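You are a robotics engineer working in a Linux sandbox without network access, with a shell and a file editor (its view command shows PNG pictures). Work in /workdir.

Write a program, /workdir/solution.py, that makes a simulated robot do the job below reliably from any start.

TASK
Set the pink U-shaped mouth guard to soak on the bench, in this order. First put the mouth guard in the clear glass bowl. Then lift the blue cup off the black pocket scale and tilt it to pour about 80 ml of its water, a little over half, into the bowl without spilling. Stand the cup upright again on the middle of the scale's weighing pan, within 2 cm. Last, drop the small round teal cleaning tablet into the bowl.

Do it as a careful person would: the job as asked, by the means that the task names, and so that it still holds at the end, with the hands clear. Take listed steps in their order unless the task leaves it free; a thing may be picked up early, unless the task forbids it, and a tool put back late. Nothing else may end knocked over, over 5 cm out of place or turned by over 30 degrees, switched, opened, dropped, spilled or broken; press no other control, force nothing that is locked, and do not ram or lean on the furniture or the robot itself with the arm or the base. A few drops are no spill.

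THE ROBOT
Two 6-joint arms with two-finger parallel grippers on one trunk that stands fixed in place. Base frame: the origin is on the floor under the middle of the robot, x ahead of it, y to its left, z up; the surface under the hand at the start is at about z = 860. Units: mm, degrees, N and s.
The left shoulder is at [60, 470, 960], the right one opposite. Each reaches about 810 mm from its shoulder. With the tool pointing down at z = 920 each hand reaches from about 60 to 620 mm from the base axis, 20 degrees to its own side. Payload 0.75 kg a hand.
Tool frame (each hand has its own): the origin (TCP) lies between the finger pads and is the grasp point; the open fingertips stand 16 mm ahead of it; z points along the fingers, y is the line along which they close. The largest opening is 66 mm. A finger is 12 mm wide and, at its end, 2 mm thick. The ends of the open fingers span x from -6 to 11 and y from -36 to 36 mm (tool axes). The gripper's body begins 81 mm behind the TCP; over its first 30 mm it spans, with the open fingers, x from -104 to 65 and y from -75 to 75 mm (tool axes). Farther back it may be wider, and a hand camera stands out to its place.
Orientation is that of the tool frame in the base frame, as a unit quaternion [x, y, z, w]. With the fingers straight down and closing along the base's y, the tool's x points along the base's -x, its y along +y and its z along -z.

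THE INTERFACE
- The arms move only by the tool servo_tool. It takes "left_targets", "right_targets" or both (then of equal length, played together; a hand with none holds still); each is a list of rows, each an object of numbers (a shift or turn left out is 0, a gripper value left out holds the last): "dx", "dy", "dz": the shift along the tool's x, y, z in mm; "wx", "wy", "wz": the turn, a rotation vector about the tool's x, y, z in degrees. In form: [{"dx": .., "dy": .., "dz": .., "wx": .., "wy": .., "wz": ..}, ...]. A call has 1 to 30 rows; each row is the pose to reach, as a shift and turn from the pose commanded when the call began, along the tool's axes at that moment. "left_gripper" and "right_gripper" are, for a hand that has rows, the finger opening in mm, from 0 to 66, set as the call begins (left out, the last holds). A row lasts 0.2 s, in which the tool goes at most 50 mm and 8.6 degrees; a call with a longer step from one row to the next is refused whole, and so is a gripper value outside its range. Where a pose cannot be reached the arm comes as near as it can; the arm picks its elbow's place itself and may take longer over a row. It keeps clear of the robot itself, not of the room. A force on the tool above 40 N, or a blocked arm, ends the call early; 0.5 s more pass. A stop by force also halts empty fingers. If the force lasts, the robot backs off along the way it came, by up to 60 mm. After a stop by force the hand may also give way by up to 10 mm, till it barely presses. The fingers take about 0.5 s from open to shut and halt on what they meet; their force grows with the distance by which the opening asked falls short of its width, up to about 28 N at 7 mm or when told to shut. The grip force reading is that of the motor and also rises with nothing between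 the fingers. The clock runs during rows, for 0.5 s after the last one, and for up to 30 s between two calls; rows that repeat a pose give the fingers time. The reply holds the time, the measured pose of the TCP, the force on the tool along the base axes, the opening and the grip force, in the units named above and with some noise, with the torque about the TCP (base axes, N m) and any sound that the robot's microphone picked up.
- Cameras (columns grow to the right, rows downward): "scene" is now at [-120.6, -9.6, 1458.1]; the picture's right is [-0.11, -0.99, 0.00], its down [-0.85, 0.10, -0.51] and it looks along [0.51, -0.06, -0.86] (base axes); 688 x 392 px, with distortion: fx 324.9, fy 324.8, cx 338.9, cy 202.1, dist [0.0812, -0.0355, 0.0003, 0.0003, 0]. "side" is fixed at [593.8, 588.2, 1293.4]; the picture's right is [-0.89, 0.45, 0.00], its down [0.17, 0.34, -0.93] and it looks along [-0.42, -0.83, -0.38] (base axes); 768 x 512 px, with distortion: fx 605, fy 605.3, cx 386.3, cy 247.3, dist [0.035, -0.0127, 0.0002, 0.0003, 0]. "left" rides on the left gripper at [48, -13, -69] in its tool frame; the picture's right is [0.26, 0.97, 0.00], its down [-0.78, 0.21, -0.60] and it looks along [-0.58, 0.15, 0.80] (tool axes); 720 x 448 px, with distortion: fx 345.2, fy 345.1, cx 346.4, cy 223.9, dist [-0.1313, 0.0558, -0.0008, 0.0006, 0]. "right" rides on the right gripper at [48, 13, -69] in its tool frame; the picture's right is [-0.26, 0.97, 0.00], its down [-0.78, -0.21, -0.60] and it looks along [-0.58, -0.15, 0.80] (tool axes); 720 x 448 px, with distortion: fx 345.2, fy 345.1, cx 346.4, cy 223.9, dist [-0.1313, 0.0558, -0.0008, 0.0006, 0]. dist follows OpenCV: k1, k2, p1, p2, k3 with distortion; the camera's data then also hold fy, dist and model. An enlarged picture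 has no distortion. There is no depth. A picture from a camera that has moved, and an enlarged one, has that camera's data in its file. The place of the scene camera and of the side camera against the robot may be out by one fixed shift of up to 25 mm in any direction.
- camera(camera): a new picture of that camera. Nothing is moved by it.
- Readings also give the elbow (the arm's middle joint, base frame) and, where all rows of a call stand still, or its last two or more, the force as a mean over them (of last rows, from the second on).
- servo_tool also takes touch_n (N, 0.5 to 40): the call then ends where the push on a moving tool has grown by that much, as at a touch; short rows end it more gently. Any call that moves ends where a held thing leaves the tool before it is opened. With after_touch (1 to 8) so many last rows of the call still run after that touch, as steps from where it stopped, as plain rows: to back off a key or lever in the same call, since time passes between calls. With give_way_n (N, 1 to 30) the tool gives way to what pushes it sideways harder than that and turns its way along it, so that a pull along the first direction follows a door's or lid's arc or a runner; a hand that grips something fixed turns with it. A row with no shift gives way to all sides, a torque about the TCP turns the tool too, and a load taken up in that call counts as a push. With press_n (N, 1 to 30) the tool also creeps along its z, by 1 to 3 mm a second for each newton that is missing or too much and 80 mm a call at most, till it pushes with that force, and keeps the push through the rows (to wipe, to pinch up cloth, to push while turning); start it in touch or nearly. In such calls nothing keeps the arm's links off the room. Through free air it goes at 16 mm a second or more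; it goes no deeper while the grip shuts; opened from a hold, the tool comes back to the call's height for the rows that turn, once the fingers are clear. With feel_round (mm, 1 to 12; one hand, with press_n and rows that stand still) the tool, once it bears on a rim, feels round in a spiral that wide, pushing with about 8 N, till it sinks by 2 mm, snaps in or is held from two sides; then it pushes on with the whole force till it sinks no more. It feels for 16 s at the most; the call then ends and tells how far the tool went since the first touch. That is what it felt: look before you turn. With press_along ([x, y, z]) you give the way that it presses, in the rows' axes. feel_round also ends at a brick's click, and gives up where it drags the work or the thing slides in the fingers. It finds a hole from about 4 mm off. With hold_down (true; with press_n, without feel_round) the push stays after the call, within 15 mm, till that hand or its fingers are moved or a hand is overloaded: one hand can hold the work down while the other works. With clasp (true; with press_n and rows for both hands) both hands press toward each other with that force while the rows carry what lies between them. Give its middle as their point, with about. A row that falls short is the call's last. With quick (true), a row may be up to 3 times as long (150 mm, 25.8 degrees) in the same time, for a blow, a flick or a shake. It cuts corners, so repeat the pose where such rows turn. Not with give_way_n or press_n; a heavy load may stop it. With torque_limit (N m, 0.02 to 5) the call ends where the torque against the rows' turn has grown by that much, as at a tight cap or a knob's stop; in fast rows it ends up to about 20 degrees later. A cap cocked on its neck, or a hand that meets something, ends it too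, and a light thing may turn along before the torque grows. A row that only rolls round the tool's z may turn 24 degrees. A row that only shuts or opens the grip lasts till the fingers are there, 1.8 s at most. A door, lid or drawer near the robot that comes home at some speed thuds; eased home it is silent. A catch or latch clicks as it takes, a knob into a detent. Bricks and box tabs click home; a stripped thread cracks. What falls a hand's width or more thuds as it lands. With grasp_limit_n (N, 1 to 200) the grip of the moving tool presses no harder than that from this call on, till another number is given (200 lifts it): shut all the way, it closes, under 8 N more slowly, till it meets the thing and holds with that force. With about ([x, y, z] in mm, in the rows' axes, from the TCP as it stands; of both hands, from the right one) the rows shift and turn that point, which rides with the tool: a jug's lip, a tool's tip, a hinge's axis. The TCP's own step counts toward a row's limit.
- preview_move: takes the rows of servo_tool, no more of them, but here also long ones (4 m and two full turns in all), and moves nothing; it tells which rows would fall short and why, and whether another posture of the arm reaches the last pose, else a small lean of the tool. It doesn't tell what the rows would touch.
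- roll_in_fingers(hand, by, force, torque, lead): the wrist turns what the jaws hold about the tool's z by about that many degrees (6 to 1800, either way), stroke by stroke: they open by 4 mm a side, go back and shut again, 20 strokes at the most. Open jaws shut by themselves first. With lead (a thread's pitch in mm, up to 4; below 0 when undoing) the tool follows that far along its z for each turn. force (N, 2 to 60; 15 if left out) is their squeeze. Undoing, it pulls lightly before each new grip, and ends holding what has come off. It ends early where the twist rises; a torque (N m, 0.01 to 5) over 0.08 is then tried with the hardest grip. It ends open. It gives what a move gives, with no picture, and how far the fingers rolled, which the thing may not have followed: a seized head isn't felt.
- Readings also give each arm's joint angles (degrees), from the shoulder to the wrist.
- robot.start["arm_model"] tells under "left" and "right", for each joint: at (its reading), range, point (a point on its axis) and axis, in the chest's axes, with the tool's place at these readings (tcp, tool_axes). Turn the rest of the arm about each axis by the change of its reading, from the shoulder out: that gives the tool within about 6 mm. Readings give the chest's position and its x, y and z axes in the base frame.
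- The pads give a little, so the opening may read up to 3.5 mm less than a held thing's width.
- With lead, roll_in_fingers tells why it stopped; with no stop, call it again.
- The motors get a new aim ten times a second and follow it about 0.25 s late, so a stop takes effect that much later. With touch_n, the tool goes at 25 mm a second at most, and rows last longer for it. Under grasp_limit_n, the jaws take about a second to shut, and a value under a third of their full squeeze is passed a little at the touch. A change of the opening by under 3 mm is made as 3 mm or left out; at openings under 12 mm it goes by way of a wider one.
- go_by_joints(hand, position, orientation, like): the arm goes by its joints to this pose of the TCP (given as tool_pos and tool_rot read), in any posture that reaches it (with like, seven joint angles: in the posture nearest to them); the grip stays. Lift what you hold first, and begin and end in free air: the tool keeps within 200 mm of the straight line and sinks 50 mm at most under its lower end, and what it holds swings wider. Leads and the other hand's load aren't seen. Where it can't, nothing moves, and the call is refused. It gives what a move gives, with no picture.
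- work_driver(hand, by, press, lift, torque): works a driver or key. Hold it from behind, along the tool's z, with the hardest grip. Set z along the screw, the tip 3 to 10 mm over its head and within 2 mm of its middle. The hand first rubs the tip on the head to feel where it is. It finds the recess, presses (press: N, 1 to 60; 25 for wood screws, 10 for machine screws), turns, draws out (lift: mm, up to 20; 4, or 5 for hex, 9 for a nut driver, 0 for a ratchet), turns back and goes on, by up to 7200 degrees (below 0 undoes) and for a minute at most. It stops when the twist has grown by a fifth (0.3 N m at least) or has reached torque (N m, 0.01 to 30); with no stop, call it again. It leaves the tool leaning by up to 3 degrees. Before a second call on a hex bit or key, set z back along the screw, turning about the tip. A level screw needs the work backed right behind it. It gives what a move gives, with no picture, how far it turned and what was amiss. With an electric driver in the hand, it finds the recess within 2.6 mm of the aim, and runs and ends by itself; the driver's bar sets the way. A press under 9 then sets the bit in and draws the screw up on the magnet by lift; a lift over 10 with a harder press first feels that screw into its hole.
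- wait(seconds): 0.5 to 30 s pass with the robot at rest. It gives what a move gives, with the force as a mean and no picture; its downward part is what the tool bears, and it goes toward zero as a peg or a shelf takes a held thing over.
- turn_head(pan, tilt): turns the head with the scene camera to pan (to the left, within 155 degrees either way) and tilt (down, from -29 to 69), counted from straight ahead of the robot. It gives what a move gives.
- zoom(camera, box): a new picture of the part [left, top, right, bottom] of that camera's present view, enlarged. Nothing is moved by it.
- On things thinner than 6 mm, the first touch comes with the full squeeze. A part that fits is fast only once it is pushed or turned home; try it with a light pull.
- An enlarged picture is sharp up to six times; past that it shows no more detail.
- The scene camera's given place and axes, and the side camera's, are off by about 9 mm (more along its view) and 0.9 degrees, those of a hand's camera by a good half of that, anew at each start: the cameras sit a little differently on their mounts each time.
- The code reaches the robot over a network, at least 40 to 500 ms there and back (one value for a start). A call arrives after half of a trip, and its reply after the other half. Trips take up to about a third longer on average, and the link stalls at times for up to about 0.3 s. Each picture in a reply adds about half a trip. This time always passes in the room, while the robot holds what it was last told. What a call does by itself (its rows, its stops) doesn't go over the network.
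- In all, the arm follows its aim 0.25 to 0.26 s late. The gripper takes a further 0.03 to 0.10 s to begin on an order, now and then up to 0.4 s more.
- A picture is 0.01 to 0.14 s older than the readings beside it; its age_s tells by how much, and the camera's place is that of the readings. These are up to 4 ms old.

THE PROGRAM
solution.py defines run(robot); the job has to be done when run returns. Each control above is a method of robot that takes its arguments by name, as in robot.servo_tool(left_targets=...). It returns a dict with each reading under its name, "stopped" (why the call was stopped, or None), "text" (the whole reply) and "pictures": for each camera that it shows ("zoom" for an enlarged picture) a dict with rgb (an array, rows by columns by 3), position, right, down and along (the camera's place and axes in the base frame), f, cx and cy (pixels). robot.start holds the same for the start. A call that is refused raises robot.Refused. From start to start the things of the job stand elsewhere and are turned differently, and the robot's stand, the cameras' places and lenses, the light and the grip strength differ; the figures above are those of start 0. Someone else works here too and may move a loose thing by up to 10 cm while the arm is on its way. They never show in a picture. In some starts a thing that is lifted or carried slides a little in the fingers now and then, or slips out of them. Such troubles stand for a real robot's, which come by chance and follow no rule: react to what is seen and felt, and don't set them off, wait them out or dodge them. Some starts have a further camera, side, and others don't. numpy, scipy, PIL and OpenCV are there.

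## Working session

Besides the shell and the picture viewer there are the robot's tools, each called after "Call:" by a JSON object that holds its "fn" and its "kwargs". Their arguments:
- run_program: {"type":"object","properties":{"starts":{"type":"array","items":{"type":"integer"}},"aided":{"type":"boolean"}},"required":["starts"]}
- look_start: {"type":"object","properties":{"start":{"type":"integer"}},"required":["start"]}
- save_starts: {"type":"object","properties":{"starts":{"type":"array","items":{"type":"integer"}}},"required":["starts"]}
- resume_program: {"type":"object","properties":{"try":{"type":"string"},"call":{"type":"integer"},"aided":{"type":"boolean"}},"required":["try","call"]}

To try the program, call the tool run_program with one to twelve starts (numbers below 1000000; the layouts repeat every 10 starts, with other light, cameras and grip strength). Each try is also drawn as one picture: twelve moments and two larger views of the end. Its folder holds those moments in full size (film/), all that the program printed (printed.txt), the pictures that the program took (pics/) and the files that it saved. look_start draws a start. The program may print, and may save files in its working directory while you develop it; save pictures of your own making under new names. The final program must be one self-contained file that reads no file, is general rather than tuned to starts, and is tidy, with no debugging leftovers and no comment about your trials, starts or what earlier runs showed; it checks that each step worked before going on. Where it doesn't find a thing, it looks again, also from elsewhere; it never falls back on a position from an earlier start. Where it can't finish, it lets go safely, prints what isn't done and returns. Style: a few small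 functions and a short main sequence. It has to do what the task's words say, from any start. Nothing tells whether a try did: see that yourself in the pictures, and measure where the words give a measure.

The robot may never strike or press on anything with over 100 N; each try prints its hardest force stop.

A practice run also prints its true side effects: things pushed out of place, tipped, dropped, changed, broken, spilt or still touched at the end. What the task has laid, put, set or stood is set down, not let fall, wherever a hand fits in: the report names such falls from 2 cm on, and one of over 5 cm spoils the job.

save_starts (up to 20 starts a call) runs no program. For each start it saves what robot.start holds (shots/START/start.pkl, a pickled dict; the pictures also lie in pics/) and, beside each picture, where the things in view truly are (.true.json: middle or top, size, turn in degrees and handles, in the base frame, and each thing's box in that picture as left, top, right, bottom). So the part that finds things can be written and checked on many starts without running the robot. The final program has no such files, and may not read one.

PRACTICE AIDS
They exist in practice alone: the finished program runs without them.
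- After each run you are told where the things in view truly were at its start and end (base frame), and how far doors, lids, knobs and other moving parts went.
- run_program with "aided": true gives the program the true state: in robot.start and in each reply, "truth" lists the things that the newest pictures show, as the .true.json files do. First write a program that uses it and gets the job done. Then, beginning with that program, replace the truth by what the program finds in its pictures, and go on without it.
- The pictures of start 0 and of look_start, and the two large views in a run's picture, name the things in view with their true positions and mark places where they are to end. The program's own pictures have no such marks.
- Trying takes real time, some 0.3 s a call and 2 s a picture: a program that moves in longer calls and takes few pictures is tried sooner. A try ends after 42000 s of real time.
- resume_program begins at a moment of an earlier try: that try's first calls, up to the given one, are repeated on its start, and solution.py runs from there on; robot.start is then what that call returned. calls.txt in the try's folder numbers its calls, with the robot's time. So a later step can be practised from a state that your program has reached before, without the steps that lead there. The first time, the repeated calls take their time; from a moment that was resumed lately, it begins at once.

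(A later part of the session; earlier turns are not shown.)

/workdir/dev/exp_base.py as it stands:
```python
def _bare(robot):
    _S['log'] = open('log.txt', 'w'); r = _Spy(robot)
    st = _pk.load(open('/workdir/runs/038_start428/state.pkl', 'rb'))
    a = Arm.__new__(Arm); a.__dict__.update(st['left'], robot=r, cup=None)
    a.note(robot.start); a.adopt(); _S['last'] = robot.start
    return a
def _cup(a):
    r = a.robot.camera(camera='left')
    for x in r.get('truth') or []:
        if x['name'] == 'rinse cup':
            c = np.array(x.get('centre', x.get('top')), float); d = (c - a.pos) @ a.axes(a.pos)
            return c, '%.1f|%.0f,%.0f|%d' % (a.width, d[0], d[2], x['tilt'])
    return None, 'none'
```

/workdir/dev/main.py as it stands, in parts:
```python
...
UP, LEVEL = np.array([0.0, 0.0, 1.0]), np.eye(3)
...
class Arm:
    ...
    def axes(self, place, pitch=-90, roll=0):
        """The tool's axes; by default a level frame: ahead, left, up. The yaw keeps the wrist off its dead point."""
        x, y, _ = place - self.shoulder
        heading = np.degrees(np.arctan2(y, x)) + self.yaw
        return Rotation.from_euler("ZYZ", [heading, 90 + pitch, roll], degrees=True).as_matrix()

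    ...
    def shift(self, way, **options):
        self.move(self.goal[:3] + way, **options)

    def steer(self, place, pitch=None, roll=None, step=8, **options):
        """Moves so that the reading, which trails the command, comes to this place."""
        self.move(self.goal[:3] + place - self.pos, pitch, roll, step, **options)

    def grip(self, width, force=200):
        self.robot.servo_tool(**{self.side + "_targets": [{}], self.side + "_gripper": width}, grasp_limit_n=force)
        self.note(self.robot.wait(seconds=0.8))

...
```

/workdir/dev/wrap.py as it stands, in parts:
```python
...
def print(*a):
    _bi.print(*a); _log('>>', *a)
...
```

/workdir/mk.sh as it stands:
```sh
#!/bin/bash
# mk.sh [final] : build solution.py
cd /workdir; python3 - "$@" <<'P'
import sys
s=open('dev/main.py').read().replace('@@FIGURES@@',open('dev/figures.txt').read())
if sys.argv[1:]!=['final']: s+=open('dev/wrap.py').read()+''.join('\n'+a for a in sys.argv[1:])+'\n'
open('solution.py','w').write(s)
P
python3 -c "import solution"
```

```bash
cd /workdir; cp dev/main.py dev/main_070.py; ls runs | tr '\n' ' '; ls -lt dev | head -50; cat dev/exp_grip3.py; cat dev/exp_lift.py
```

```text
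002_start0 003_start10 003_start13 003_start23 003_start3 003_start33 003_start43 004_start0 005_start3 006_start0 007_start2 008_start2 009_start20 009_start21 010_start20 011_start2 012_start2 013_start1 013_start2 014_start1 014_start2 015_start1 016_start1 017_start1 018_start0 018_start1 018_start3 018_start4 018_start5 019_start1 019_start3 020_start3 021_start1 021_start104 021_start105 021_start106 021_start107 021_start108 021_start109 022_start105 022_start106 023_start1 023_start105 023_start106 024_start106 025_start106 026_start106 027_start106 028_start106 029_start106 030_start105 031_start1 032_start200 032_start201 032_start202 032_start203 032_start204 032_start205 032_start206 032_start207 032_start208 032_start209 033_start202 033_start203 033_start206 033_start208 034_start310 034_start311 034_start312 034_start313 034_start314 034_start315 034_start316 034_start317 034_start318 034_start319 035_start313 036_start313 037_start313 038_start420 038_start421 038_start422 038_start423 038_start424 038_start425 038_start426 038_start427 038_start428 038_start429 039_start426 040_start426 041_start426 042_start429 043_start425 044_start428 045_start429 046_start429 047_start425 048_start428 049_start426 050_start428 051_start425 052_start429 053_start426 054_start426 055_start425 055_start426 055_start428 055_start429 056_start203 056_start204 056_start425 056_start426 056_start428 056_start429 057_start425 058_start530 058_start531 058_start532 058_start533 058_start534 058_start535 058_start536 058_start537 058_start538 058_start539 059_start640 059_start641 059_start642 059_start643 059_start644 059_start645 059_start646 059_start647 059_start648 059_start649 060_start643 060_start647 060_start649 061_start750 061_start751 061_start752 061_start753 061_start754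 061_start755 061_start756 061_start757 061_start758 061_start759 062_start758 063_start751 064_start751 064_start756 064_start758 065_start751 066_start758 067_start751 068_start758 069_start751 070_start751 total 680
-rw-r--r-- 1 agent agent 39216 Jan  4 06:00 main_070.py
-rw-r--r-- 1 agent agent 39216 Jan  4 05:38 main.py
-rw-r--r-- 1 agent agent   911 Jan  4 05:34 exp_rel.py
-rw-r--r-- 1 agent agent  1408 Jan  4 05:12 exp_from76.py
-rw-r--r-- 1 agent agent   390 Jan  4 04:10 cups.py
-rw-r--r-- 1 agent agent  4980 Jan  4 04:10 wrap.py
-rw-r--r-- 1 agent agent 37783 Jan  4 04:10 main_061.py
-rw-r--r-- 1 agent agent  1375 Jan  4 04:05 inhand5.py
-rw-r--r-- 1 agent agent   404 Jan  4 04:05 inhand2.py
-rw-r--r-- 1 agent agent   316 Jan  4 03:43 exp_lift.py
-rw-r--r-- 1 agent agent  1201 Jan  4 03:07 inhand4.py
-rw-r--r-- 1 agent agent  2356 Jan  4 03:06 bowl_sat.py
-rw-r--r-- 1 agent agent  1721 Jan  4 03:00 inhand3.py
-rw-r--r-- 1 agent agent  1372 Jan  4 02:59 inhand.py
-rw-r--r-- 1 agent agent 37316 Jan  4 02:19 main_059.py
-rw-r--r-- 1 agent agent 37869 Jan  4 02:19 solution_059_final.py
-rw-r--r-- 1 agent agent 37827 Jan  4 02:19 solution_058_final.py
-rw-r--r-- 1 agent agent 37274 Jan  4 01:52 main_058.py
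-rw-r--r-- 1 agent agent   291 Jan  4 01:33 exp_slide.py
-rw-r--r-- 1 agent agent 37268 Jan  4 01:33 main_056.py
-rw-r--r-- 1 agent agent   540 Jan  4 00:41 exp_grip4.py
-rw-r--r-- 1 agent agent   560 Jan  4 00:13 exp_grip3.py
-rw-r--r-- 1 agent agent   611 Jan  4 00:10 exp_base.py
-rw-r--r-- 1 agent agent  1500 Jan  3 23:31 exp_grip2.py
-rw-r--r-- 1 agent agent  1199 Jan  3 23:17 exp_grip.py
-rw-r--r-- 1 agent agent 36964 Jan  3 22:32 main_038.py
-rw-r--r-- 1 agent agent  1097 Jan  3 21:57 x_see.py
-rw-r--r-- 1 agent agent   727 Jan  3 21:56 gb.py
-rw-r--r-- 1 agent agent 34313 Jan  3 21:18 main_032.py
-rw-r--r-- 1 agent agent   619 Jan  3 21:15 track.py
-rw-r--r-- 1 agent agent  1258 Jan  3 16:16 lip.py
-rw-r--r-- 1 agent agent   264 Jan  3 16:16 wv.py
-rw-r--r-- 1 agent agent  1326 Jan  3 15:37 x_pour.py
-rw-r--r-- 1 agent agent   999 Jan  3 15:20 x_view.py
-rw-r--r-- 1 agent agent  1039 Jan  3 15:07 wet.py
-rw-r--r-- 1 agent agent   564 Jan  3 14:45 figures.txt
-rw-r--r-- 1 agent agent  1720 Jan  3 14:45 figs.py
-rw-r--r-- 1 agent agent 31647 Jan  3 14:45 main_v19.py
-rw-r--r-- 1 agent agent   659 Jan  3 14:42 labels.txt
-rw-r--r-- 1 agent agent   680 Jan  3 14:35 disp.py
-rw-r--r-- 1 agent agent  1424 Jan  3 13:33 show.py
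-rw-r--r-- 1 agent agent   367 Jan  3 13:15 t10.py
-rw-r--r-- 1 agent agent  1053 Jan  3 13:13 t9.py
-rw-r--r-- 1 agent agent  1201 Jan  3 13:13 t8.py
-rw-r--r-- 1 agent agent  1667 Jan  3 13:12 t7.py
-rw-r--r-- 1 agent agent   532 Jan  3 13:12 t6.py
-rw-r--r-- 1 agent agent  1464 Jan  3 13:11 t5.py
-rw-r--r-- 1 agent agent  1076 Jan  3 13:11 t4.py
-rw-r--r-- 1 agent agent   845 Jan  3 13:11 hv.py
def run(robot):
    a = _bare(robot)
    if DEPTH: a.shift(a.axes(a.pos) @ [DEPTH, 0, 0], step=5)
    if RISE: a.steer(a.pos + RISE * UP, step=5)
    out = [_cup(a)[1]]
    a.grip(*GRIP); out += ['sq %.0f' % a.squeeze, _cup(a)[1]]
    try:
        a.shift(135 * UP, step=10); out.append('z%.0f ' % a.pos[2] + _cup(a)[1])
        for i in range(N):
            a.move(a.goal[:3] + np.array([-100, -75, 0]) * (-1) ** i, step=15); out.append(_cup(a)[1])
    except Trouble as t:
        out.append('LOST z%.0f ' % a.pos[2] + _cup(a)[1])
    print('  '.join(out))
def run(robot):
    a = _bare(robot)
    out = [_cup(a)[1]]
    try:
        for up in STEPS:
            a.shift(up * UP, step=10); c, s = _cup(a); out.append('z%.0f cup%.0f ' % (a.pos[2], c[2] - 927) + s)
    except Trouble as t:
        out.append('LOST z%.0f ' % a.pos[2] + _cup(a)[1])
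    print('\n'.join(out))
```

```bash
cd /workdir; cat dev/exp_base.py; for d in runs/0{39,4[0-9],5[0-4],62,63,65,66}_*; do echo "== $d: $(grep -E '^(DEPTH|GRIP|STEPS|RISE|N)\b' $d/solution.py | tr '\n' ' ')"; head -c 700 $d/printed.txt; done; grep -n -A12 "l grip (0, 16)" runs/064_start751/log.txt | head -30 | cut -c1-160
```

```text
def _bare(robot):
    _S['log'] = open('log.txt', 'w'); r = _Spy(robot)
    st = _pk.load(open('/workdir/runs/038_start428/state.pkl', 'rb'))
    a = Arm.__new__(Arm); a.__dict__.update(st['left'], robot=r, cup=None)
    a.note(robot.start); a.adopt(); _S['last'] = robot.start
    return a
def _cup(a):
    r = a.robot.camera(camera='left')
    for x in r.get('truth') or []:
        if x['name'] == 'rinse cup':
            c = np.array(x.get('centre', x.get('top')), float); d = (c - a.pos) @ a.axes(a.pos)
            return c, '%.1f|%.0f,%.0f|%d' % (a.width, d[0], d[2], x['tilt'])
    return None, 'none'
== runs/039_start426: 
before t None w 66.0 sq 0.0 cup in level frame [-6.7 -0.4 24.6] {'yaw': -96.0, 'tilt': 0}
grip t None w 58.5 sq 9.2 cup in level frame [-7.6 -1.7 25. ] {'yaw': -96.0, 'tilt': 0}
lift t None w 58.5 sq 9.0 cup in level frame [-5.6 -0.2 29.8] {'yaw': -96.0, 'tilt': 1}
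lost time: 108.4
left_tool_pos: [352.3, 5.7, 1019.4]
left_tool_rot: [0.56, 0.698, -0.287, 0.343]
left_force: [0.1, 1.5, -0.2]
left_moment: [-0.01, 0.12, -0.08]
left_width: 22.0
left_grip_force: 0.0
left_joint angles: [49.7, 12.1, 0.0, 97.7, 49.7, 30.4, -62.7]
left_elbow: [138.2, 378.2, 1241.1]
right_tool_pos: [303.6, -469.7, 1144.3]
right_tool_rot: [0.0, 1.0, 0.001, -0.013]
right_force: [-0.9, 0.2, -0.
lost t None w 22.0 sq 0.0 cu== runs/040_start426: 
before t None w 66.0 sq 0.0 cup in level frame [-6.7 -0.4 24.6] {'yaw': -96.0, 'tilt': 0}
grip t None w 58.3 sq 23.4 cup in level frame [-7.3 -1.1 24.8] {'yaw': -96.0, 'tilt': 0}
lift t None w 58.2 sq 23.9 cup in level frame [-6.7  0.3 30.1] {'yaw': -96.0, 'tilt': 3}
carry t None w 58.2 sq 24.0 cup in level frame [-3.3 -2.7 30.9] {'yaw': -112.0, 'tilt': 2}
carry t None w 58.2 sq 23.8 cup in level frame [-5.8 -1.5 30. ] {'yaw': -99.0, 'tilt': 2}
carry t None w 58.1 sq 23.6 cup in level frame [-6.5 -1.5 30.5] {'yaw': -112.0, 'tilt': 5}
carry t None w 58.1 sq 23.1 cup in level frame [-7.9 -1.2 29.7] {'yaw': -99.0, 'tilt': 5}
carry t None w 58.0 sq 23.5 cup in level frame [-8.3 -2.5 31. ] {'yaw'== runs/041_start426: N = 8; CASES = [(200, 6, 22, 35), (200, -2, 22, 35), (200, 14, 22, 35), (17, 6, 22, 35), (17, -2, 22, 35), (10, 6, 22, 35)] 
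(200, 6, 22, 35) 58.0|-9,26|0  58.0|-6,30|2  wait 58.0|-6,30|2  56.6|-11,30|1  55.3|-14,32|2  55.3|-14,31|1  55.3|-14,31|1
(200, -2, 22, 35) 58.5|3,29|1  58.5|5,33|2  wait 58.5|5,33|1  58.5|5,33|1  58.5|5,33|1  58.5|4,33|1  58.5|4,33|1
(200, 14, 22, 35) 55.9|-15,26|0  55.9|-13,31|2  wait 55.9|-13,30|2  55.9|-12,30|1  55.9|-13,30|1  55.9|-12,31|1  55.2|-16,32|2
(17, 6, 22, 35) 58.6|-5,29|0  58.5|-3,32|1  wait 58.5|-3,33|1  58.6|-6,30|5  58.6|-6,31|5  58.6|-8,30|9  58.6|-8,30|9
(17, -2, 22, 35) 58.6|3,29|0  58.4|7,28|2  wait 58.4|7,29|2  58.4|9,27|5  58.5|9,28|4  58.5|9,28|4  58.5|9,27|4
(10, 6, 22, 35) 58.9|-7,26|0  58.9|-4,29|1  wait 58.9|-4,29|1  58.9|-5,29|1  58.9|-6,29|1  58.9|-5,29|1  58== runs/042_start429: 
before t None w 65.9 sq 0.0 cup in level frame [ 4.2 -4.2 29.8] {'yaw': -85.0, 'tilt': 0}
grip t None w 59.0 sq 22.7 cup in level frame [ 4.1 -3.3 29.8] {'yaw': -86.0, 'tilt': 0}
lost time: 90.2
left_tool_pos: [396.1, 226.1, 978.9]
left_tool_rot: [0.416, 0.792, -0.218, 0.39]
left_force: [3.7, 0.3, 1.1]
left_moment: [0.0, 0.16, -0.27]
left_width: 0.0
left_grip_force: 17.9
left_joint angles: [23.9, -7.0, 0.0, 130.6, 73.1, 27.0, -91.1]
left_elbow: [80.1, 460.8, 1265.0]
right_tool_pos: [305.5, -468.1, 1152.8]
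right_tool_rot: [-0.007, 1.0, 0.003, -0.01]
right_force: [0.3, 0.4, -2.1]
lost t None w 0.0 sq 17.9 cup in level frame [  4.8   1.5 -67.9] {'yaw': -135.0, 'tilt': 87}
== runs/043_start425: 
before t None w 66.0 sq 0.2 cup in level frame [-4.   4.5 27.3] {'yaw': -86.0, 'tilt': 0}
grip t None w 59.2 sq 33.1 cup in level frame [-3.9  4.1 27.9] {'yaw': -87.0, 'tilt': 0}
lost time: 84.3
left_tool_pos: [387.2, 162.9, 1019.9]
left_tool_rot: [0.439, 0.774, -0.256, 0.377]
left_force: [-0.3, 2.4, -0.4]
left_moment: [-0.09, 0.24, -0.17]
left_width: 0.0
left_grip_force: 25.2
left_joint angles: [32.4, -5.5, 0.0, 120.6, 60.7, 28.8, -72.4]
left_elbow: [86.0, 454.0, 1264.0]
right_tool_pos: [304.2, -469.8, 1143.4]
right_tool_rot: [-0.002, 1.0, 0.005, -0.01]
right_force: [-3.4, -0.
lost t None w 0.0 sq 25.2 cup in level frame [  94.2   -6.4 -107.9] {'yaw': -89.0, 'tilt': 50}
== runs/044_start428: 
before t None w 66.0 sq 0.1 cup in level frame [  9.5 -12.1  29.4] {'yaw': -96.0, 'tilt': 0}
grip t None w 58.2 sq 33.2 cup in level frame [  9.3 -10.6  29.6] {'yaw': -95.0, 'tilt': 0}
lift t None w 58.2 sq 33.0 cup in level frame [ 4.8 -7.  21.2] {'yaw': -96.0, 'tilt': 1}
lost time: 94.0
left_tool_pos: [407.4, 116.6, 1023.8]
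left_tool_rot: [0.475, 0.752, -0.253, 0.381]
left_force: [0.8, -2.3, 1.5]
left_moment: [0.09, -0.14, 0.07]
left_width: 0.0
left_grip_force: 24.0
left_joint angles: [36.1, 2.4, 0.0, 110.6, 57.3, 28.7, -71.0]
left_elbow: [117.9, 428.0, 1257.1]
right_tool_pos: [302.5, -471.1, 1145.2]
right_tool_rot: [-0.001, 1.0, 0.007, -0.009]
right_force: [-2.4, 0.3,
lost t None w 0.0 sq== runs/045_start429: N, DEPTH, GRIP = 2, 0, (0, 16) 
sq 14  58.7|2,30|1  z898 58.7|3,29|1  z899 58.7|4,30|3  z909 58.7|4,29|3  z920 58.7|2,29|3  z930 58.7|3,29|3  z940 58.7|3,28|3  z949 58.7|3,28|3  z959 58.7|2,27|3  z969 58.7|2,27|3  z979 58.7|2,26|4  z989 58.7|2,26|4  z998 58.7|1,26|4  z1008 58.7|1,25|4  z1018 58.7|1,25|4  58.7|-0,25|3  58.7|1,25|2
== runs/046_start429: N, DEPTH, RISE, GRIP = 6, 0, 0, (0, 16) 
65.9|3,30|0  sq 15  58.7|2,30|1  z1013 58.7|2,26|4  58.7|-1,25|3  58.7|1,25|2  58.7|-0,25|3  58.3|-4,25|3  57.2|-4,25|4  56.5|-8,25|3
== runs/047_start425: N, DEPTH, RISE, GRIP = 6, 0, 0, (0, 16) 
66.0|-4,26|0  sq 16  59.0|-6,26|1  z1015 62.4|-16,-25|3  61.8|-15,-25|6  61.8|-16,-24|6  61.8|-15,-25|6  61.8|-16,-25|6  61.7|-14,-25|8  61.7|-15,-25|9
== runs/048_start428: N, DEPTH, RISE, GRIP = 6, 0, 0, (0, 16) 
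66.0|8,27|0  sq 16  58.5|8,27|0  LOST z1016 29.4|552,-123|86
== runs/049_start426: N, DEPTH, RISE, GRIP = 6, 0, 0, (0, 16) 
66.0|-7,25|0  sq 14  58.4|-8,25|0  z1010 58.4|-6,29|1  58.4|-4,30|1  58.4|-6,29|1  58.4|-4,30|1  58.4|-6,29|1  58.4|-5,30|1  58.4|-6,30|1
== runs/050_start428: N, DEPTH, RISE, GRIP = 6, 16, 35, (0, 16) 
66.0|-5,12|0  sq 15  57.2|-6,11|0  z1045 57.2|-8,6|2  57.2|-10,5|2  56.9|-9,5|1  56.9|-10,4|3  56.9|-10,6|1  56.9|-10,5|3  56.9|-10,6|1
== runs/051_start425: N, DEPTH, RISE, GRIP = 6, 16, 35, (0, 16) 
66.0|-18,9|0  sq 16  59.3|-18,8|1  z1049 59.3|-17,10|2  59.3|-16,10|2  59.3|-17,9|1  59.3|-16,10|1  59.3|-17,10|1  59.3|-17,10|1  59.3|-17,10|1
== runs/052_start429: N, DEPTH, RISE, GRIP = 6, 16, 35, (0, 16) 
65.9|-9,9|0  sq 14  58.7|-10,9|2  z1048 62.6|-9,-50|22  62.6|-9,-51|23  62.3|-14,-68|24  LOST z1064 14.8|78,-172|87
== runs/053_start426: N, DEPTH, RISE, GRIP = 6, 16, 35, (0, 16) 
66.0|-17,13|0  sq 14  57.3|-18,12|1  z1044 57.3|-16,16|1  57.3|-15,16|1  57.3|-16,16|2  57.3|-14,17|1  57.3|-17,15|2  57.3|-15,17|2  57.3|-16,16|1
== runs/054_start426: 
-12,19:58.2  -11,30:59.8  -9,40:60.9  -10,51:62.4  -10,60:63.5  -9,71:64.8  -7,76:65.5(7)  -6,77:65.5(7)
-5,17:58.6  0,34:60.1  -7,35:60.1  -10,77:65.6  -9,77:65.7(5)  -8,76:65.6(5)  -8,76:65.6(5)  -8,76:65.5(7)
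5,20:58.5  5,31:60.1(1)  2,44:61.6  4,52:62.6  6,65:64.3  3,70:64.9  -3,75:65.5(7)  -3,75:65.5(7)
10,17:57.1  12,30:57.8  -5,46:61.9  -5,75:65.7(9)  -5,75:65.7(9)  -5,75:65.6(9)  -5,75:65.6(9)  -5,75:65.5(10)
17,22:55.9  15,23:56.5  16,41:58.7(1)  19,52:59.3(1)  18,61:60.6(1)  19,72:62.1  19,85:63.2  18,90:64.1(1)
Traceback (most recent call last):
55.7|-8,20|0
z909 cup1 55.7|-8,19|3
z926 cup1 57.7|-9,2|2
z937 cup12 57.7|-9,2|2
z957 cup31 57.7|-9,1|2
z984 cup7 53.6|-17,-50|34
LOST z1006 10.1|-18,-72|23
== runs/063_start751: STEPS=[25,15,15,20,20,20,20] 
56.4|-19,20|0
z909 cup3 56.4|-19,21|2
z924 cup19 56.4|-18,22|2
z939 cup34 56.4|-18,22|2
z960 cup10 60.5|-23,-23|11
z980 cup31 60.5|-22,-22|11
z1000 cup51 60.5|-22,-22|11
z1018 cup70 60.5|-22,-21|11
== runs/065_start751: N, DEPTH, RISE, GRIP = 6, 0, 0, (0, 200) 
65.9|-19,20|0  sq 25  56.4|-20,20|0  z1018 59.4|-19,-26|28  59.4|-18,-25|29  58.6|-20,-26|31  58.6|-20,-26|30  57.8|-22,-27|34  57.8|-22,-26|32  56.4|-27,-30|37
== runs/066_start758: N, DEPTH, RISE, GRIP = 6, 0, 0, (0, 200) 
66.1|-7,20|0  sq 22  55.7|-8,20|0  LOST z1022 0.0|4,-95|0
84:#75 l grip (0, 16) pos [495.1 198.8 908. ] w 56.7 sq 15.7
85-#77 l lift pos [493.7 199.  908. ] att [33.8 -1.1] lag [ 0.4  0.7 17. ] w 56.7 F [ 0.  1. -8.]
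86-      true c [480. 215. 940.] tilt 2 #78
87-#78 l lift pos [492.3 199.8 919.5] att [33.8 -1.1] lag [ 1.8 -0.1 22.5] w 56.7 F [  0.   1. -11.]
88-      true c [482. 214. 956.] tilt 2 #79
89-#79 l lift pos [492.9 199.5 935.9] att [33.8 -1.1] lag [ 1.2  0.2 23.1] w 56.7 F [  2.   1. -11.]
90-      true c [482. 215. 973.] tilt 2 #80
91-#80 l lift pos [493.4 200.1 951.6] att [33.8 -1.1] lag [ 0.7 -0.4 24.4] w 56.7 F [  0.  -1. -11.]
92-      true c [483. 214. 990.] tilt 2 #81
93-#81 l lift pos [494.1 199.7 969.2] att [33.8 -1.1] lag [-0.   0.  23.8] w 56.7 F [ -0.  -1. -11.]
94-   STOPPED stopped in row 2 (left hand): the held thing left the tool; the commanded pose is now the measured one
95-   TEXT stopped in row 2 (left hand): the held thing left the tool; the commanded pose is now the measured one
96-      true c [488. 211. 934.] tilt 27 #82
```

```bash
cd /workdir; sed -n 96,112p runs/064_start751/log.txt | cut -c1-170; grep -n -A14 "l grip (0, 16)" runs/061_start758/log.txt | head -24 | cut -c1-170;  grep -n -A10 "l grip (0, 16)" runs/061_start751/log.txt | head -14 | cut -c1-170
```

```text
      true c [488. 211. 934.] tilt 27 #82
#82 l lift pos [ 497.3  199.1 1000. ] att [34.6 -2.2] lag [0. 0. 0.] w 16.2 F [ 0. -1.  1.]
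>> Trouble in pouring the water and standing the cup back: the left arm was held up.
#85 l grip (15.0,) pos [ 497.9  199.6 1000.7] w 15.1 sq 0.3
      true c [565. 139. 892.] tilt 87 #86
#86 l stand pos [ 485.1  213.9 1083.5] att [34.6 -2.2] lag [-0.2  0.9 16.5] w 15.1 F [-0. -1. -9.]
  #87 patch scale' [422.9 221.4] [24.6 53.6]
  #88 patch scale' [422.5 220.9] [21.8 51.2]
  grams 0
  #90 fit fit_cup [431.2 188.7 845.6] axis [ 0.3 -2.  57.3] q 0.13
  #90 fit fit_cup [528.5 103.7 879. ] axis [-1.9  1.4 57.3] q 0.28
  #91 fit fit_cup [579.5 127.4 846.1] axis [-5.3 -8.9 56.3] q 0.29
  #95 fit fit_cup [471.1 258.3 911.6] axis [-1.4 -0.  57.3] q 0.10
  #95 fit fit_cup [522.2 104.5 879. ] axis [-4.   0.  57.2] q 0.28
  #96 fit fit_cup [541.  107.  861.8] axis [-2.7 -0.3 57.2] q 0.12
  #100 fit fit_cup [456.4 244.8 841.1] axis [ 0.1  1.1 57.3] q 0.09
  #100 fit fit_cup [538.3 118.8 879. ] axis [-5.3 -5.1 56.8] q 0.33
69:#75 l grip (0, 16) pos [460.  130.5 907.1] w 55.7 sq 14.8
70-   STOPPED stopped in row 14 (left hand): the held thing left the tool; the commanded pose is now the measured one
71-   TEXT stopped in row 14 (left hand): the held thing left the tool; the commanded pose is now the measured one
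72-#77 l lift pos [ 462.7  129.6 1023.5] att [36.6 -2.2] lag [0. 0. 0.] w 0.0 F [ 1. -2.  1.]
73->> Trouble in pouring the water and standing the cup back: the left arm was held up.
74-#80 l grip (66,) pos [ 462.9  129.9 1023.2] w 65.5 sq 0.1
75-#81 l stand pos [ 465.1  130.1 1023. ] att [36.6 -2.2] lag [-2.6 -0.9  2.4] w 65.5 F [11. -4.  1.]
76-#82 l stand pos [ 454.7  139.  1017.5] att [36.6 -2.2] lag [-1.6  1.8 10.1] w 65.5 F [ 15. -10.   1.]
77-#83 l stand pos [ 449.6  155.5 1028.7] att [36.6 -2.2] lag [-3.4  1.8  7.5] w 65.5 F [ 13. -10.  -1.]
78-#84 l stand pos [ 437.1  170.8 1030. ] att [36.6 -2.2] lag [-1.6  2.2  6.7] w 65.5 F [14. -9.  1.]
79-#85 l stand pos [ 429.1  190.3 1034.3] att [36.6 -2.2] lag [-2.8  2.1  5.5] w 65.5 F [12. -9. -1.]
80-#86 l clear pos [ 414.9  213.2 1055.7] att [36.6 -2.2] lag [-2.1  2.3  4.3] w 65.5 F [12. -8.  1.]
81-#87 l park pos [ 295.   467.9 1149.5] att [90.  0.] lag [5.1 2.1 0.5] w 65.5 F [ -9.  -1. -12.]
82-  #88 patch scale' [385.3 132.5] [23.7 52.8]
83-  #89 patch scale' [384.8 132.3] [21.4 51.4]
--
105:#112 l grip (0, 16) pos [454.3 107.5 906.9] w 56.3 sq 13.1
106-#114 l lift pos [ 455.2  107.3 1016.9] att [34.9 -0.9] lag [-1.4 -1.  21.2] w 55.7 F [  1.  -1. -10.]
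107-  #116 fit see_cup [445.9 125.4 993.5] axis [ 3.5 -4.1 57. ] q 0.38
108-  #116 fit see_cup [445.9 125.4 993.5] axis [ 3.4 -4.2 57. ] q 0.38
109-  #116 fit see_cup [445.9 125.4 993.5] axis [ 3.4 -4.1 57. ] q 0.38
110-  #116 fit see_cup [445.9 125.4 993.5] axis [ 3.5 -4.2 57. ] q 0.38
111-  #116 fit see_cup [445.9 125.4 993.5] axis [ 3.5 -4.2 57. ] q 0.37
112-#117 l follow pos [ 407.7  119.1 1001.8] att [35.  0.] lag [-2.2  0.3 12.1] w 55.7 F [16. -9. -3.]
69:#75 l grip (0, 16) pos [495.4 199.5 907. ] w 56.4 sq 15.6
70-#77 l lift pos [ 496.2  197.7 1017.9] att [33.9 -1. ] lag [-3.   0.3 26.7] w 60.5 F [  1.  -2. -12.]
71-  #79 fit see_cup [477.4 218.8 999.4] axis [-0.3  1.9 57.3] q 0.09
72-  #79 fit see_cup [478.4 217.9 996.1] axis [-0.9  1.3 57.3] q 0.06
73-  #79 fit see_cup [488.  216.3 992.7] axis [ 1.4  2.4 57.2] q 0.05
74-  #79 fit see_cup [478.  217.8 989.3] axis [-0.1  2.3 57.3] q 0.07
75-  #79 fit see_cup [480.  214.2 987.2] axis [-0.6  1.8 57.3] q 0.08
76-  #79 fit see_cup [477.1 221.9 987.3] axis [ 0.2  0.4 57.3] q 0.06
77-  #79 fit see_cup [479.5 215.2 980.3] axis [ 0.2  1.2 57.3] q 0.07
78-  #79 fit see_cup [479.7 221.1 981.3] axis [-4.   1.3 57.1] q 0.13
79-  #79 fit see_cup [481.3 217.2 978.3] axis [-3.7  0.5 57.2] q 0.15
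```

```bash
cd /workdir; sed -n 70,78p runs/061_start751/calls.txt; cat > dev/exp_seat.py <<'E'
def run(robot):
    a = _bare(robot); frame = a.axes(a.pos)
    c0, s = _cup(a); rel = a.pos - c0; home = a.pos.copy()
    a.robot.wait(seconds=WAIT)
    for k in range(4):
        c, _ = _cup(a)
        for _ in range(3): a.steer(c + rel + frame @ [D - 18, 0, H - 25], step=5)
        a.grip(*GRIP); out = [_cup(a)[1]]; w = a.width; here = a.pos.copy()
        try:
            for way in ([0, 0, 68], [0, 0, 68], [-60, -60, 0], [60, 60, 0]):
                a.shift(np.array(way, float), step=10); out.append('z%.0f ' % a.pos[2] + _cup(a)[1])
        except Trouble as t:
            out.append('LOST z%.0f ' % a.pos[2] + _cup(a)[1]); print('  '.join(out)); return
        print('  '.join(out))
        if (_cup(a)[0] - a.pos)[2] < 0: return
        for z in (30, 8, -2, -2): a.steer(here + z * UP, step=8)
        a.shift((a.pos[2] + 4 - a.goal[2]) * UP); a.grip(66)
E
./mk.sh "$(cat dev/exp_base.py)" "D, H, WAIT, GRIP = 10, 23, 0.7, (0, 16)" "$(cat dev/exp_seat.py)"
```

```text
70 89.2 s camera
71 90.9 s servo_tool
72 92.5 s servo_tool
73 93.8 s servo_tool
74 95.3 s servo_tool
75 96.8 s wait
76 98.1 s wait
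77 101.7 s servo_tool
78 103.0 s wait
```

Call:
{"fn": "resume_program", "kwargs": {"try": "061_start751", "call": 73, "aided": true}}

```text
start 751: the program ran to its end; ended at 177 s after 64 calls; force stops 0; side effects: rinse cup is still touched; picture: runs/071_start751/film.png
truly, at the start (base frame, mm): mouth guard middle [395.0, -142.0, 865.0], turned 158.0 degrees; glass blending bowl middle [491.0, 72.0, 885.0], turned 76.0 degrees; rinse cup middle [478.0, 217.0, 927.0], turned -94.0 degrees; pocket scale pan top [478.0, 217.0, 879.0], turned -94.0 degrees; cleaning tablet middle [492.0, -259.0, 864.0], turned 76.0 degrees; tare button middle [412.0, 187.0, 879.0], slid to -0.0 (shut 0.0, open 3.0); pocket scale middle [458.0, 218.0, 869.0], turned -94.0 degrees; lipstick cap middle [645.0, 165.0, 910.0], turned -94.0 degrees; lipstick middle [645.0, 165.0, 893.0], turned -94.0 degrees; bronzer compact lid middle [638.0, 65.0, 872.0], turned to -0.0 degrees (shut 0.0, open 120.0); bronzer compact middle [638.0, 65.0, 864.0], turned -94.0 degrees; battery test button middle [605.0, -240.0, 883.0], slid to -0.0 (shut 0.0, open 3.0)
truly, at the end (base frame, mm): mouth guard middle [500.0, 74.0, 870.0], turned 144.0 degrees; glass blending bowl middle [491.0, 72.0, 885.0], turned 76.0 degrees; rinse cup middle [470.0, 223.0, 1015.0], turned -93.0 degrees; pocket scale pan top [478.0, 217.0, 879.0], turned -94.0 degrees; cleaning tablet middle [492.0, -259.0, 864.0], turned 76.0 degrees; pocket scale middle [458.0, 218.0, 869.0], turned -94.0 degrees; tare button middle [412.0, 187.0, 879.0], slid to -0.0 (shut 0.0, open 3.0); lipstick cap middle [645.0, 165.0, 910.0], turned -94.0 degrees; lipstick middle [645.0, 165.0, 893.0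], turned -94.0 degrees; bronzer compact lid middle [638.0, 65.0, 872.0], turned to -0.0 degrees (shut 0.0, open 120.0); bronzer compact middle [638.0, 65.0, 864.0], turned -94.0 degrees; bangle middle [650.0, 383.0, 867.0], turned -94.0 degrees; comb middle [724.0, 220.0, 862.0], turned -4.0 degrees; jewelry dish middle [651.0, 405.0, 868.0], turned -94.0 degrees; silver ring middle [636.0, 447.0, 867.0], turned -94.0 degrees; toothbrush middle [745.0, 97.0, 868.0], turned -4.0 degrees
truly, parts that move: tare button slides from 0 (shut) to 3 (open) mm: -0 at the start, -0 to -0 on the way, -0 at the end; bronzer compact lid turns from 0 (shut) to 120 (open) degrees: -0 at the start, -0 to -0 on the way, -0 at the end; battery test button slides from 0 (shut) to 3 (open) mm: -0 at the start, -0 to -0 on the way, -0 at the end; top middle bench drawer slides from 0 (shut) to 359 (open) mm: 0 at the start, 0 to 0 on the way, 0 at the end; saturday morning lid turns from 0 (shut) to 110 (open) degrees: -0 at the start, -0 to -0 on the way, -0 at the end
58.1|-8,29|0  z960 58.1|-7,30|0  z1028 58.1|-7,32|1  z1034 58.1|-7,32|1  z1044 58.1|-8,32|3
58.3|-11,20|0  z969 58.3|-11,22|0  z1036 58.1|-10,23|1  z1044 58.1|-9,23|2  z1055 58.1|-10,23|3
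57.8|-12,19|0  z955 60.2|-18,-22|21  z1019 60.2|-16,-20|21  z1025 60.2|-16,-20|22  z1036 60.2|-15,-21|23
```

```bash
cd /workdir; ./mk.sh "$(cat dev/exp_base.py)" "D, H, WAIT, GRIP = 4, 20, 1.3, (0, 16)" "$(cat dev/exp_seat.py)"
```

```text
(no output)
```

Call:
{"fn": "resume_program", "kwargs": {"try": "061_start751", "call": 73, "aided": true}}

```text
start 751: the program ran to its end; ended at 218 s after 94 calls; force stops 0; side effects: gram scale is still touched; picture: runs/072_start751/film.png
truly, at the start (base frame, mm): mouth guard middle [395.0, -142.0, 865.0], turned 158.0 degrees; glass blending bowl middle [491.0, 72.0, 885.0], turned 76.0 degrees; rinse cup middle [478.0, 217.0, 927.0], turned -94.0 degrees; pocket scale pan top [478.0, 217.0, 879.0], turned -94.0 degrees; cleaning tablet middle [492.0, -259.0, 864.0], turned 76.0 degrees; tare button middle [412.0, 187.0, 879.0], slid to -0.0 (shut 0.0, open 3.0); pocket scale middle [458.0, 218.0, 869.0], turned -94.0 degrees; lipstick cap middle [645.0, 165.0, 910.0], turned -94.0 degrees; lipstick middle [645.0, 165.0, 893.0], turned -94.0 degrees; bronzer compact lid middle [638.0, 65.0, 872.0], turned to -0.0 degrees (shut 0.0, open 120.0); bronzer compact middle [638.0, 65.0, 864.0], turned -94.0 degrees; battery test button middle [605.0, -240.0, 883.0], slid to -0.0 (shut 0.0, open 3.0)
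truly, at the end (base frame, mm): mouth guard middle [500.0, 74.0, 870.0], turned 144.0 degrees; glass blending bowl middle [491.0, 72.0, 885.0], turned 76.0 degrees; rinse cup middle [474.0, 218.0, 927.0], turned -91.0 degrees; cleaning tablet middle [492.0, -259.0, 864.0], turned 76.0 degrees; pocket scale middle [458.0, 218.0, 869.0], turned -94.0 degrees; tare button middle [412.0, 187.0, 879.0], slid to -0.0 (shut 0.0, open 3.0); lipstick middle [645.0, 165.0, 893.0], turned -94.0 degrees; lipstick cap middle [645.0, 165.0, 910.0], turned -94.0 degrees; bronzer compact lid middle [638.0, 65.0, 872.0], turned to -0.0 degrees (shut 0.0, open 120.0); bronzer compact middle [638.0, 65.0, 864.0], turned -94.0 degrees; bangle middle [650.0, 383.0, 867.0], turned -94.0 degrees; comb middle [724.0, 220.0, 862.0], turned -4.0 degrees; jewelry dish middle [651.0, 405.0, 868.0], turned -94.0 degrees; top middle bench drawer middle [497.0, 15.0, 713.0], slid to 0.0 (shut 0.0, open 359.0); silver ring middle [636.0, 447.0, 867.0], turned -94.0 degrees; toothbrush middle [745.0, 97.0, 868.0], turned -4.0 degrees
truly, parts that move: tare button slides from 0 (shut) to 3 (open) mm: -0 at the start, -0 to -0 on the way, -0 at the end; bronzer compact lid turns from 0 (shut) to 120 (open) degrees: -0 at the start, -0 to -0 on the way, -0 at the end; battery test button slides from 0 (shut) to 3 (open) mm: -0 at the start, -0 to -0 on the way, -0 at the end; top middle bench drawer slides from 0 (shut) to 359 (open) mm: 0 at the start, 0 to 0 on the way, 0 at the end; saturday morning lid turns from 0 (shut) to 110 (open) degrees: -0 at the start, -0 to -0 on the way, -0 at the end
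59.1|-4,28|0  z957 59.1|-3,29|1  z1025 59.1|-1,32|0  z1032 59.1|-1,32|1  z1042 59.1|-3,31|2
59.1|-3,27|0  z959 59.1|-3,29|0  z1027 59.1|-2,30|0  z1035 59.1|-1,31|1  z1044 59.1|-2,31|2
58.6|-5,26|0  z959 58.6|-5,28|0  z1026 58.6|-4,30|0  z1033 58.6|-3,29|1  z1042 58.6|-5,29|2
59.1|-2,28|0  z960 59.1|-1,30|0  z1028 59.1|-0,32|1  z1036 59.1|0,32|1  z1044 59.1|-2,32|2
```

```bash
cd /workdir; ./mk.sh final; awk 'length>120' solution.py | wc -l; wc -l solution.py; python3 -m pyflakes solution.py 2>&1 | head; cp solution.py dev/solution_073_final.py
```

```text
0
809 solution.py
python3.13: No module named pyflakes
```

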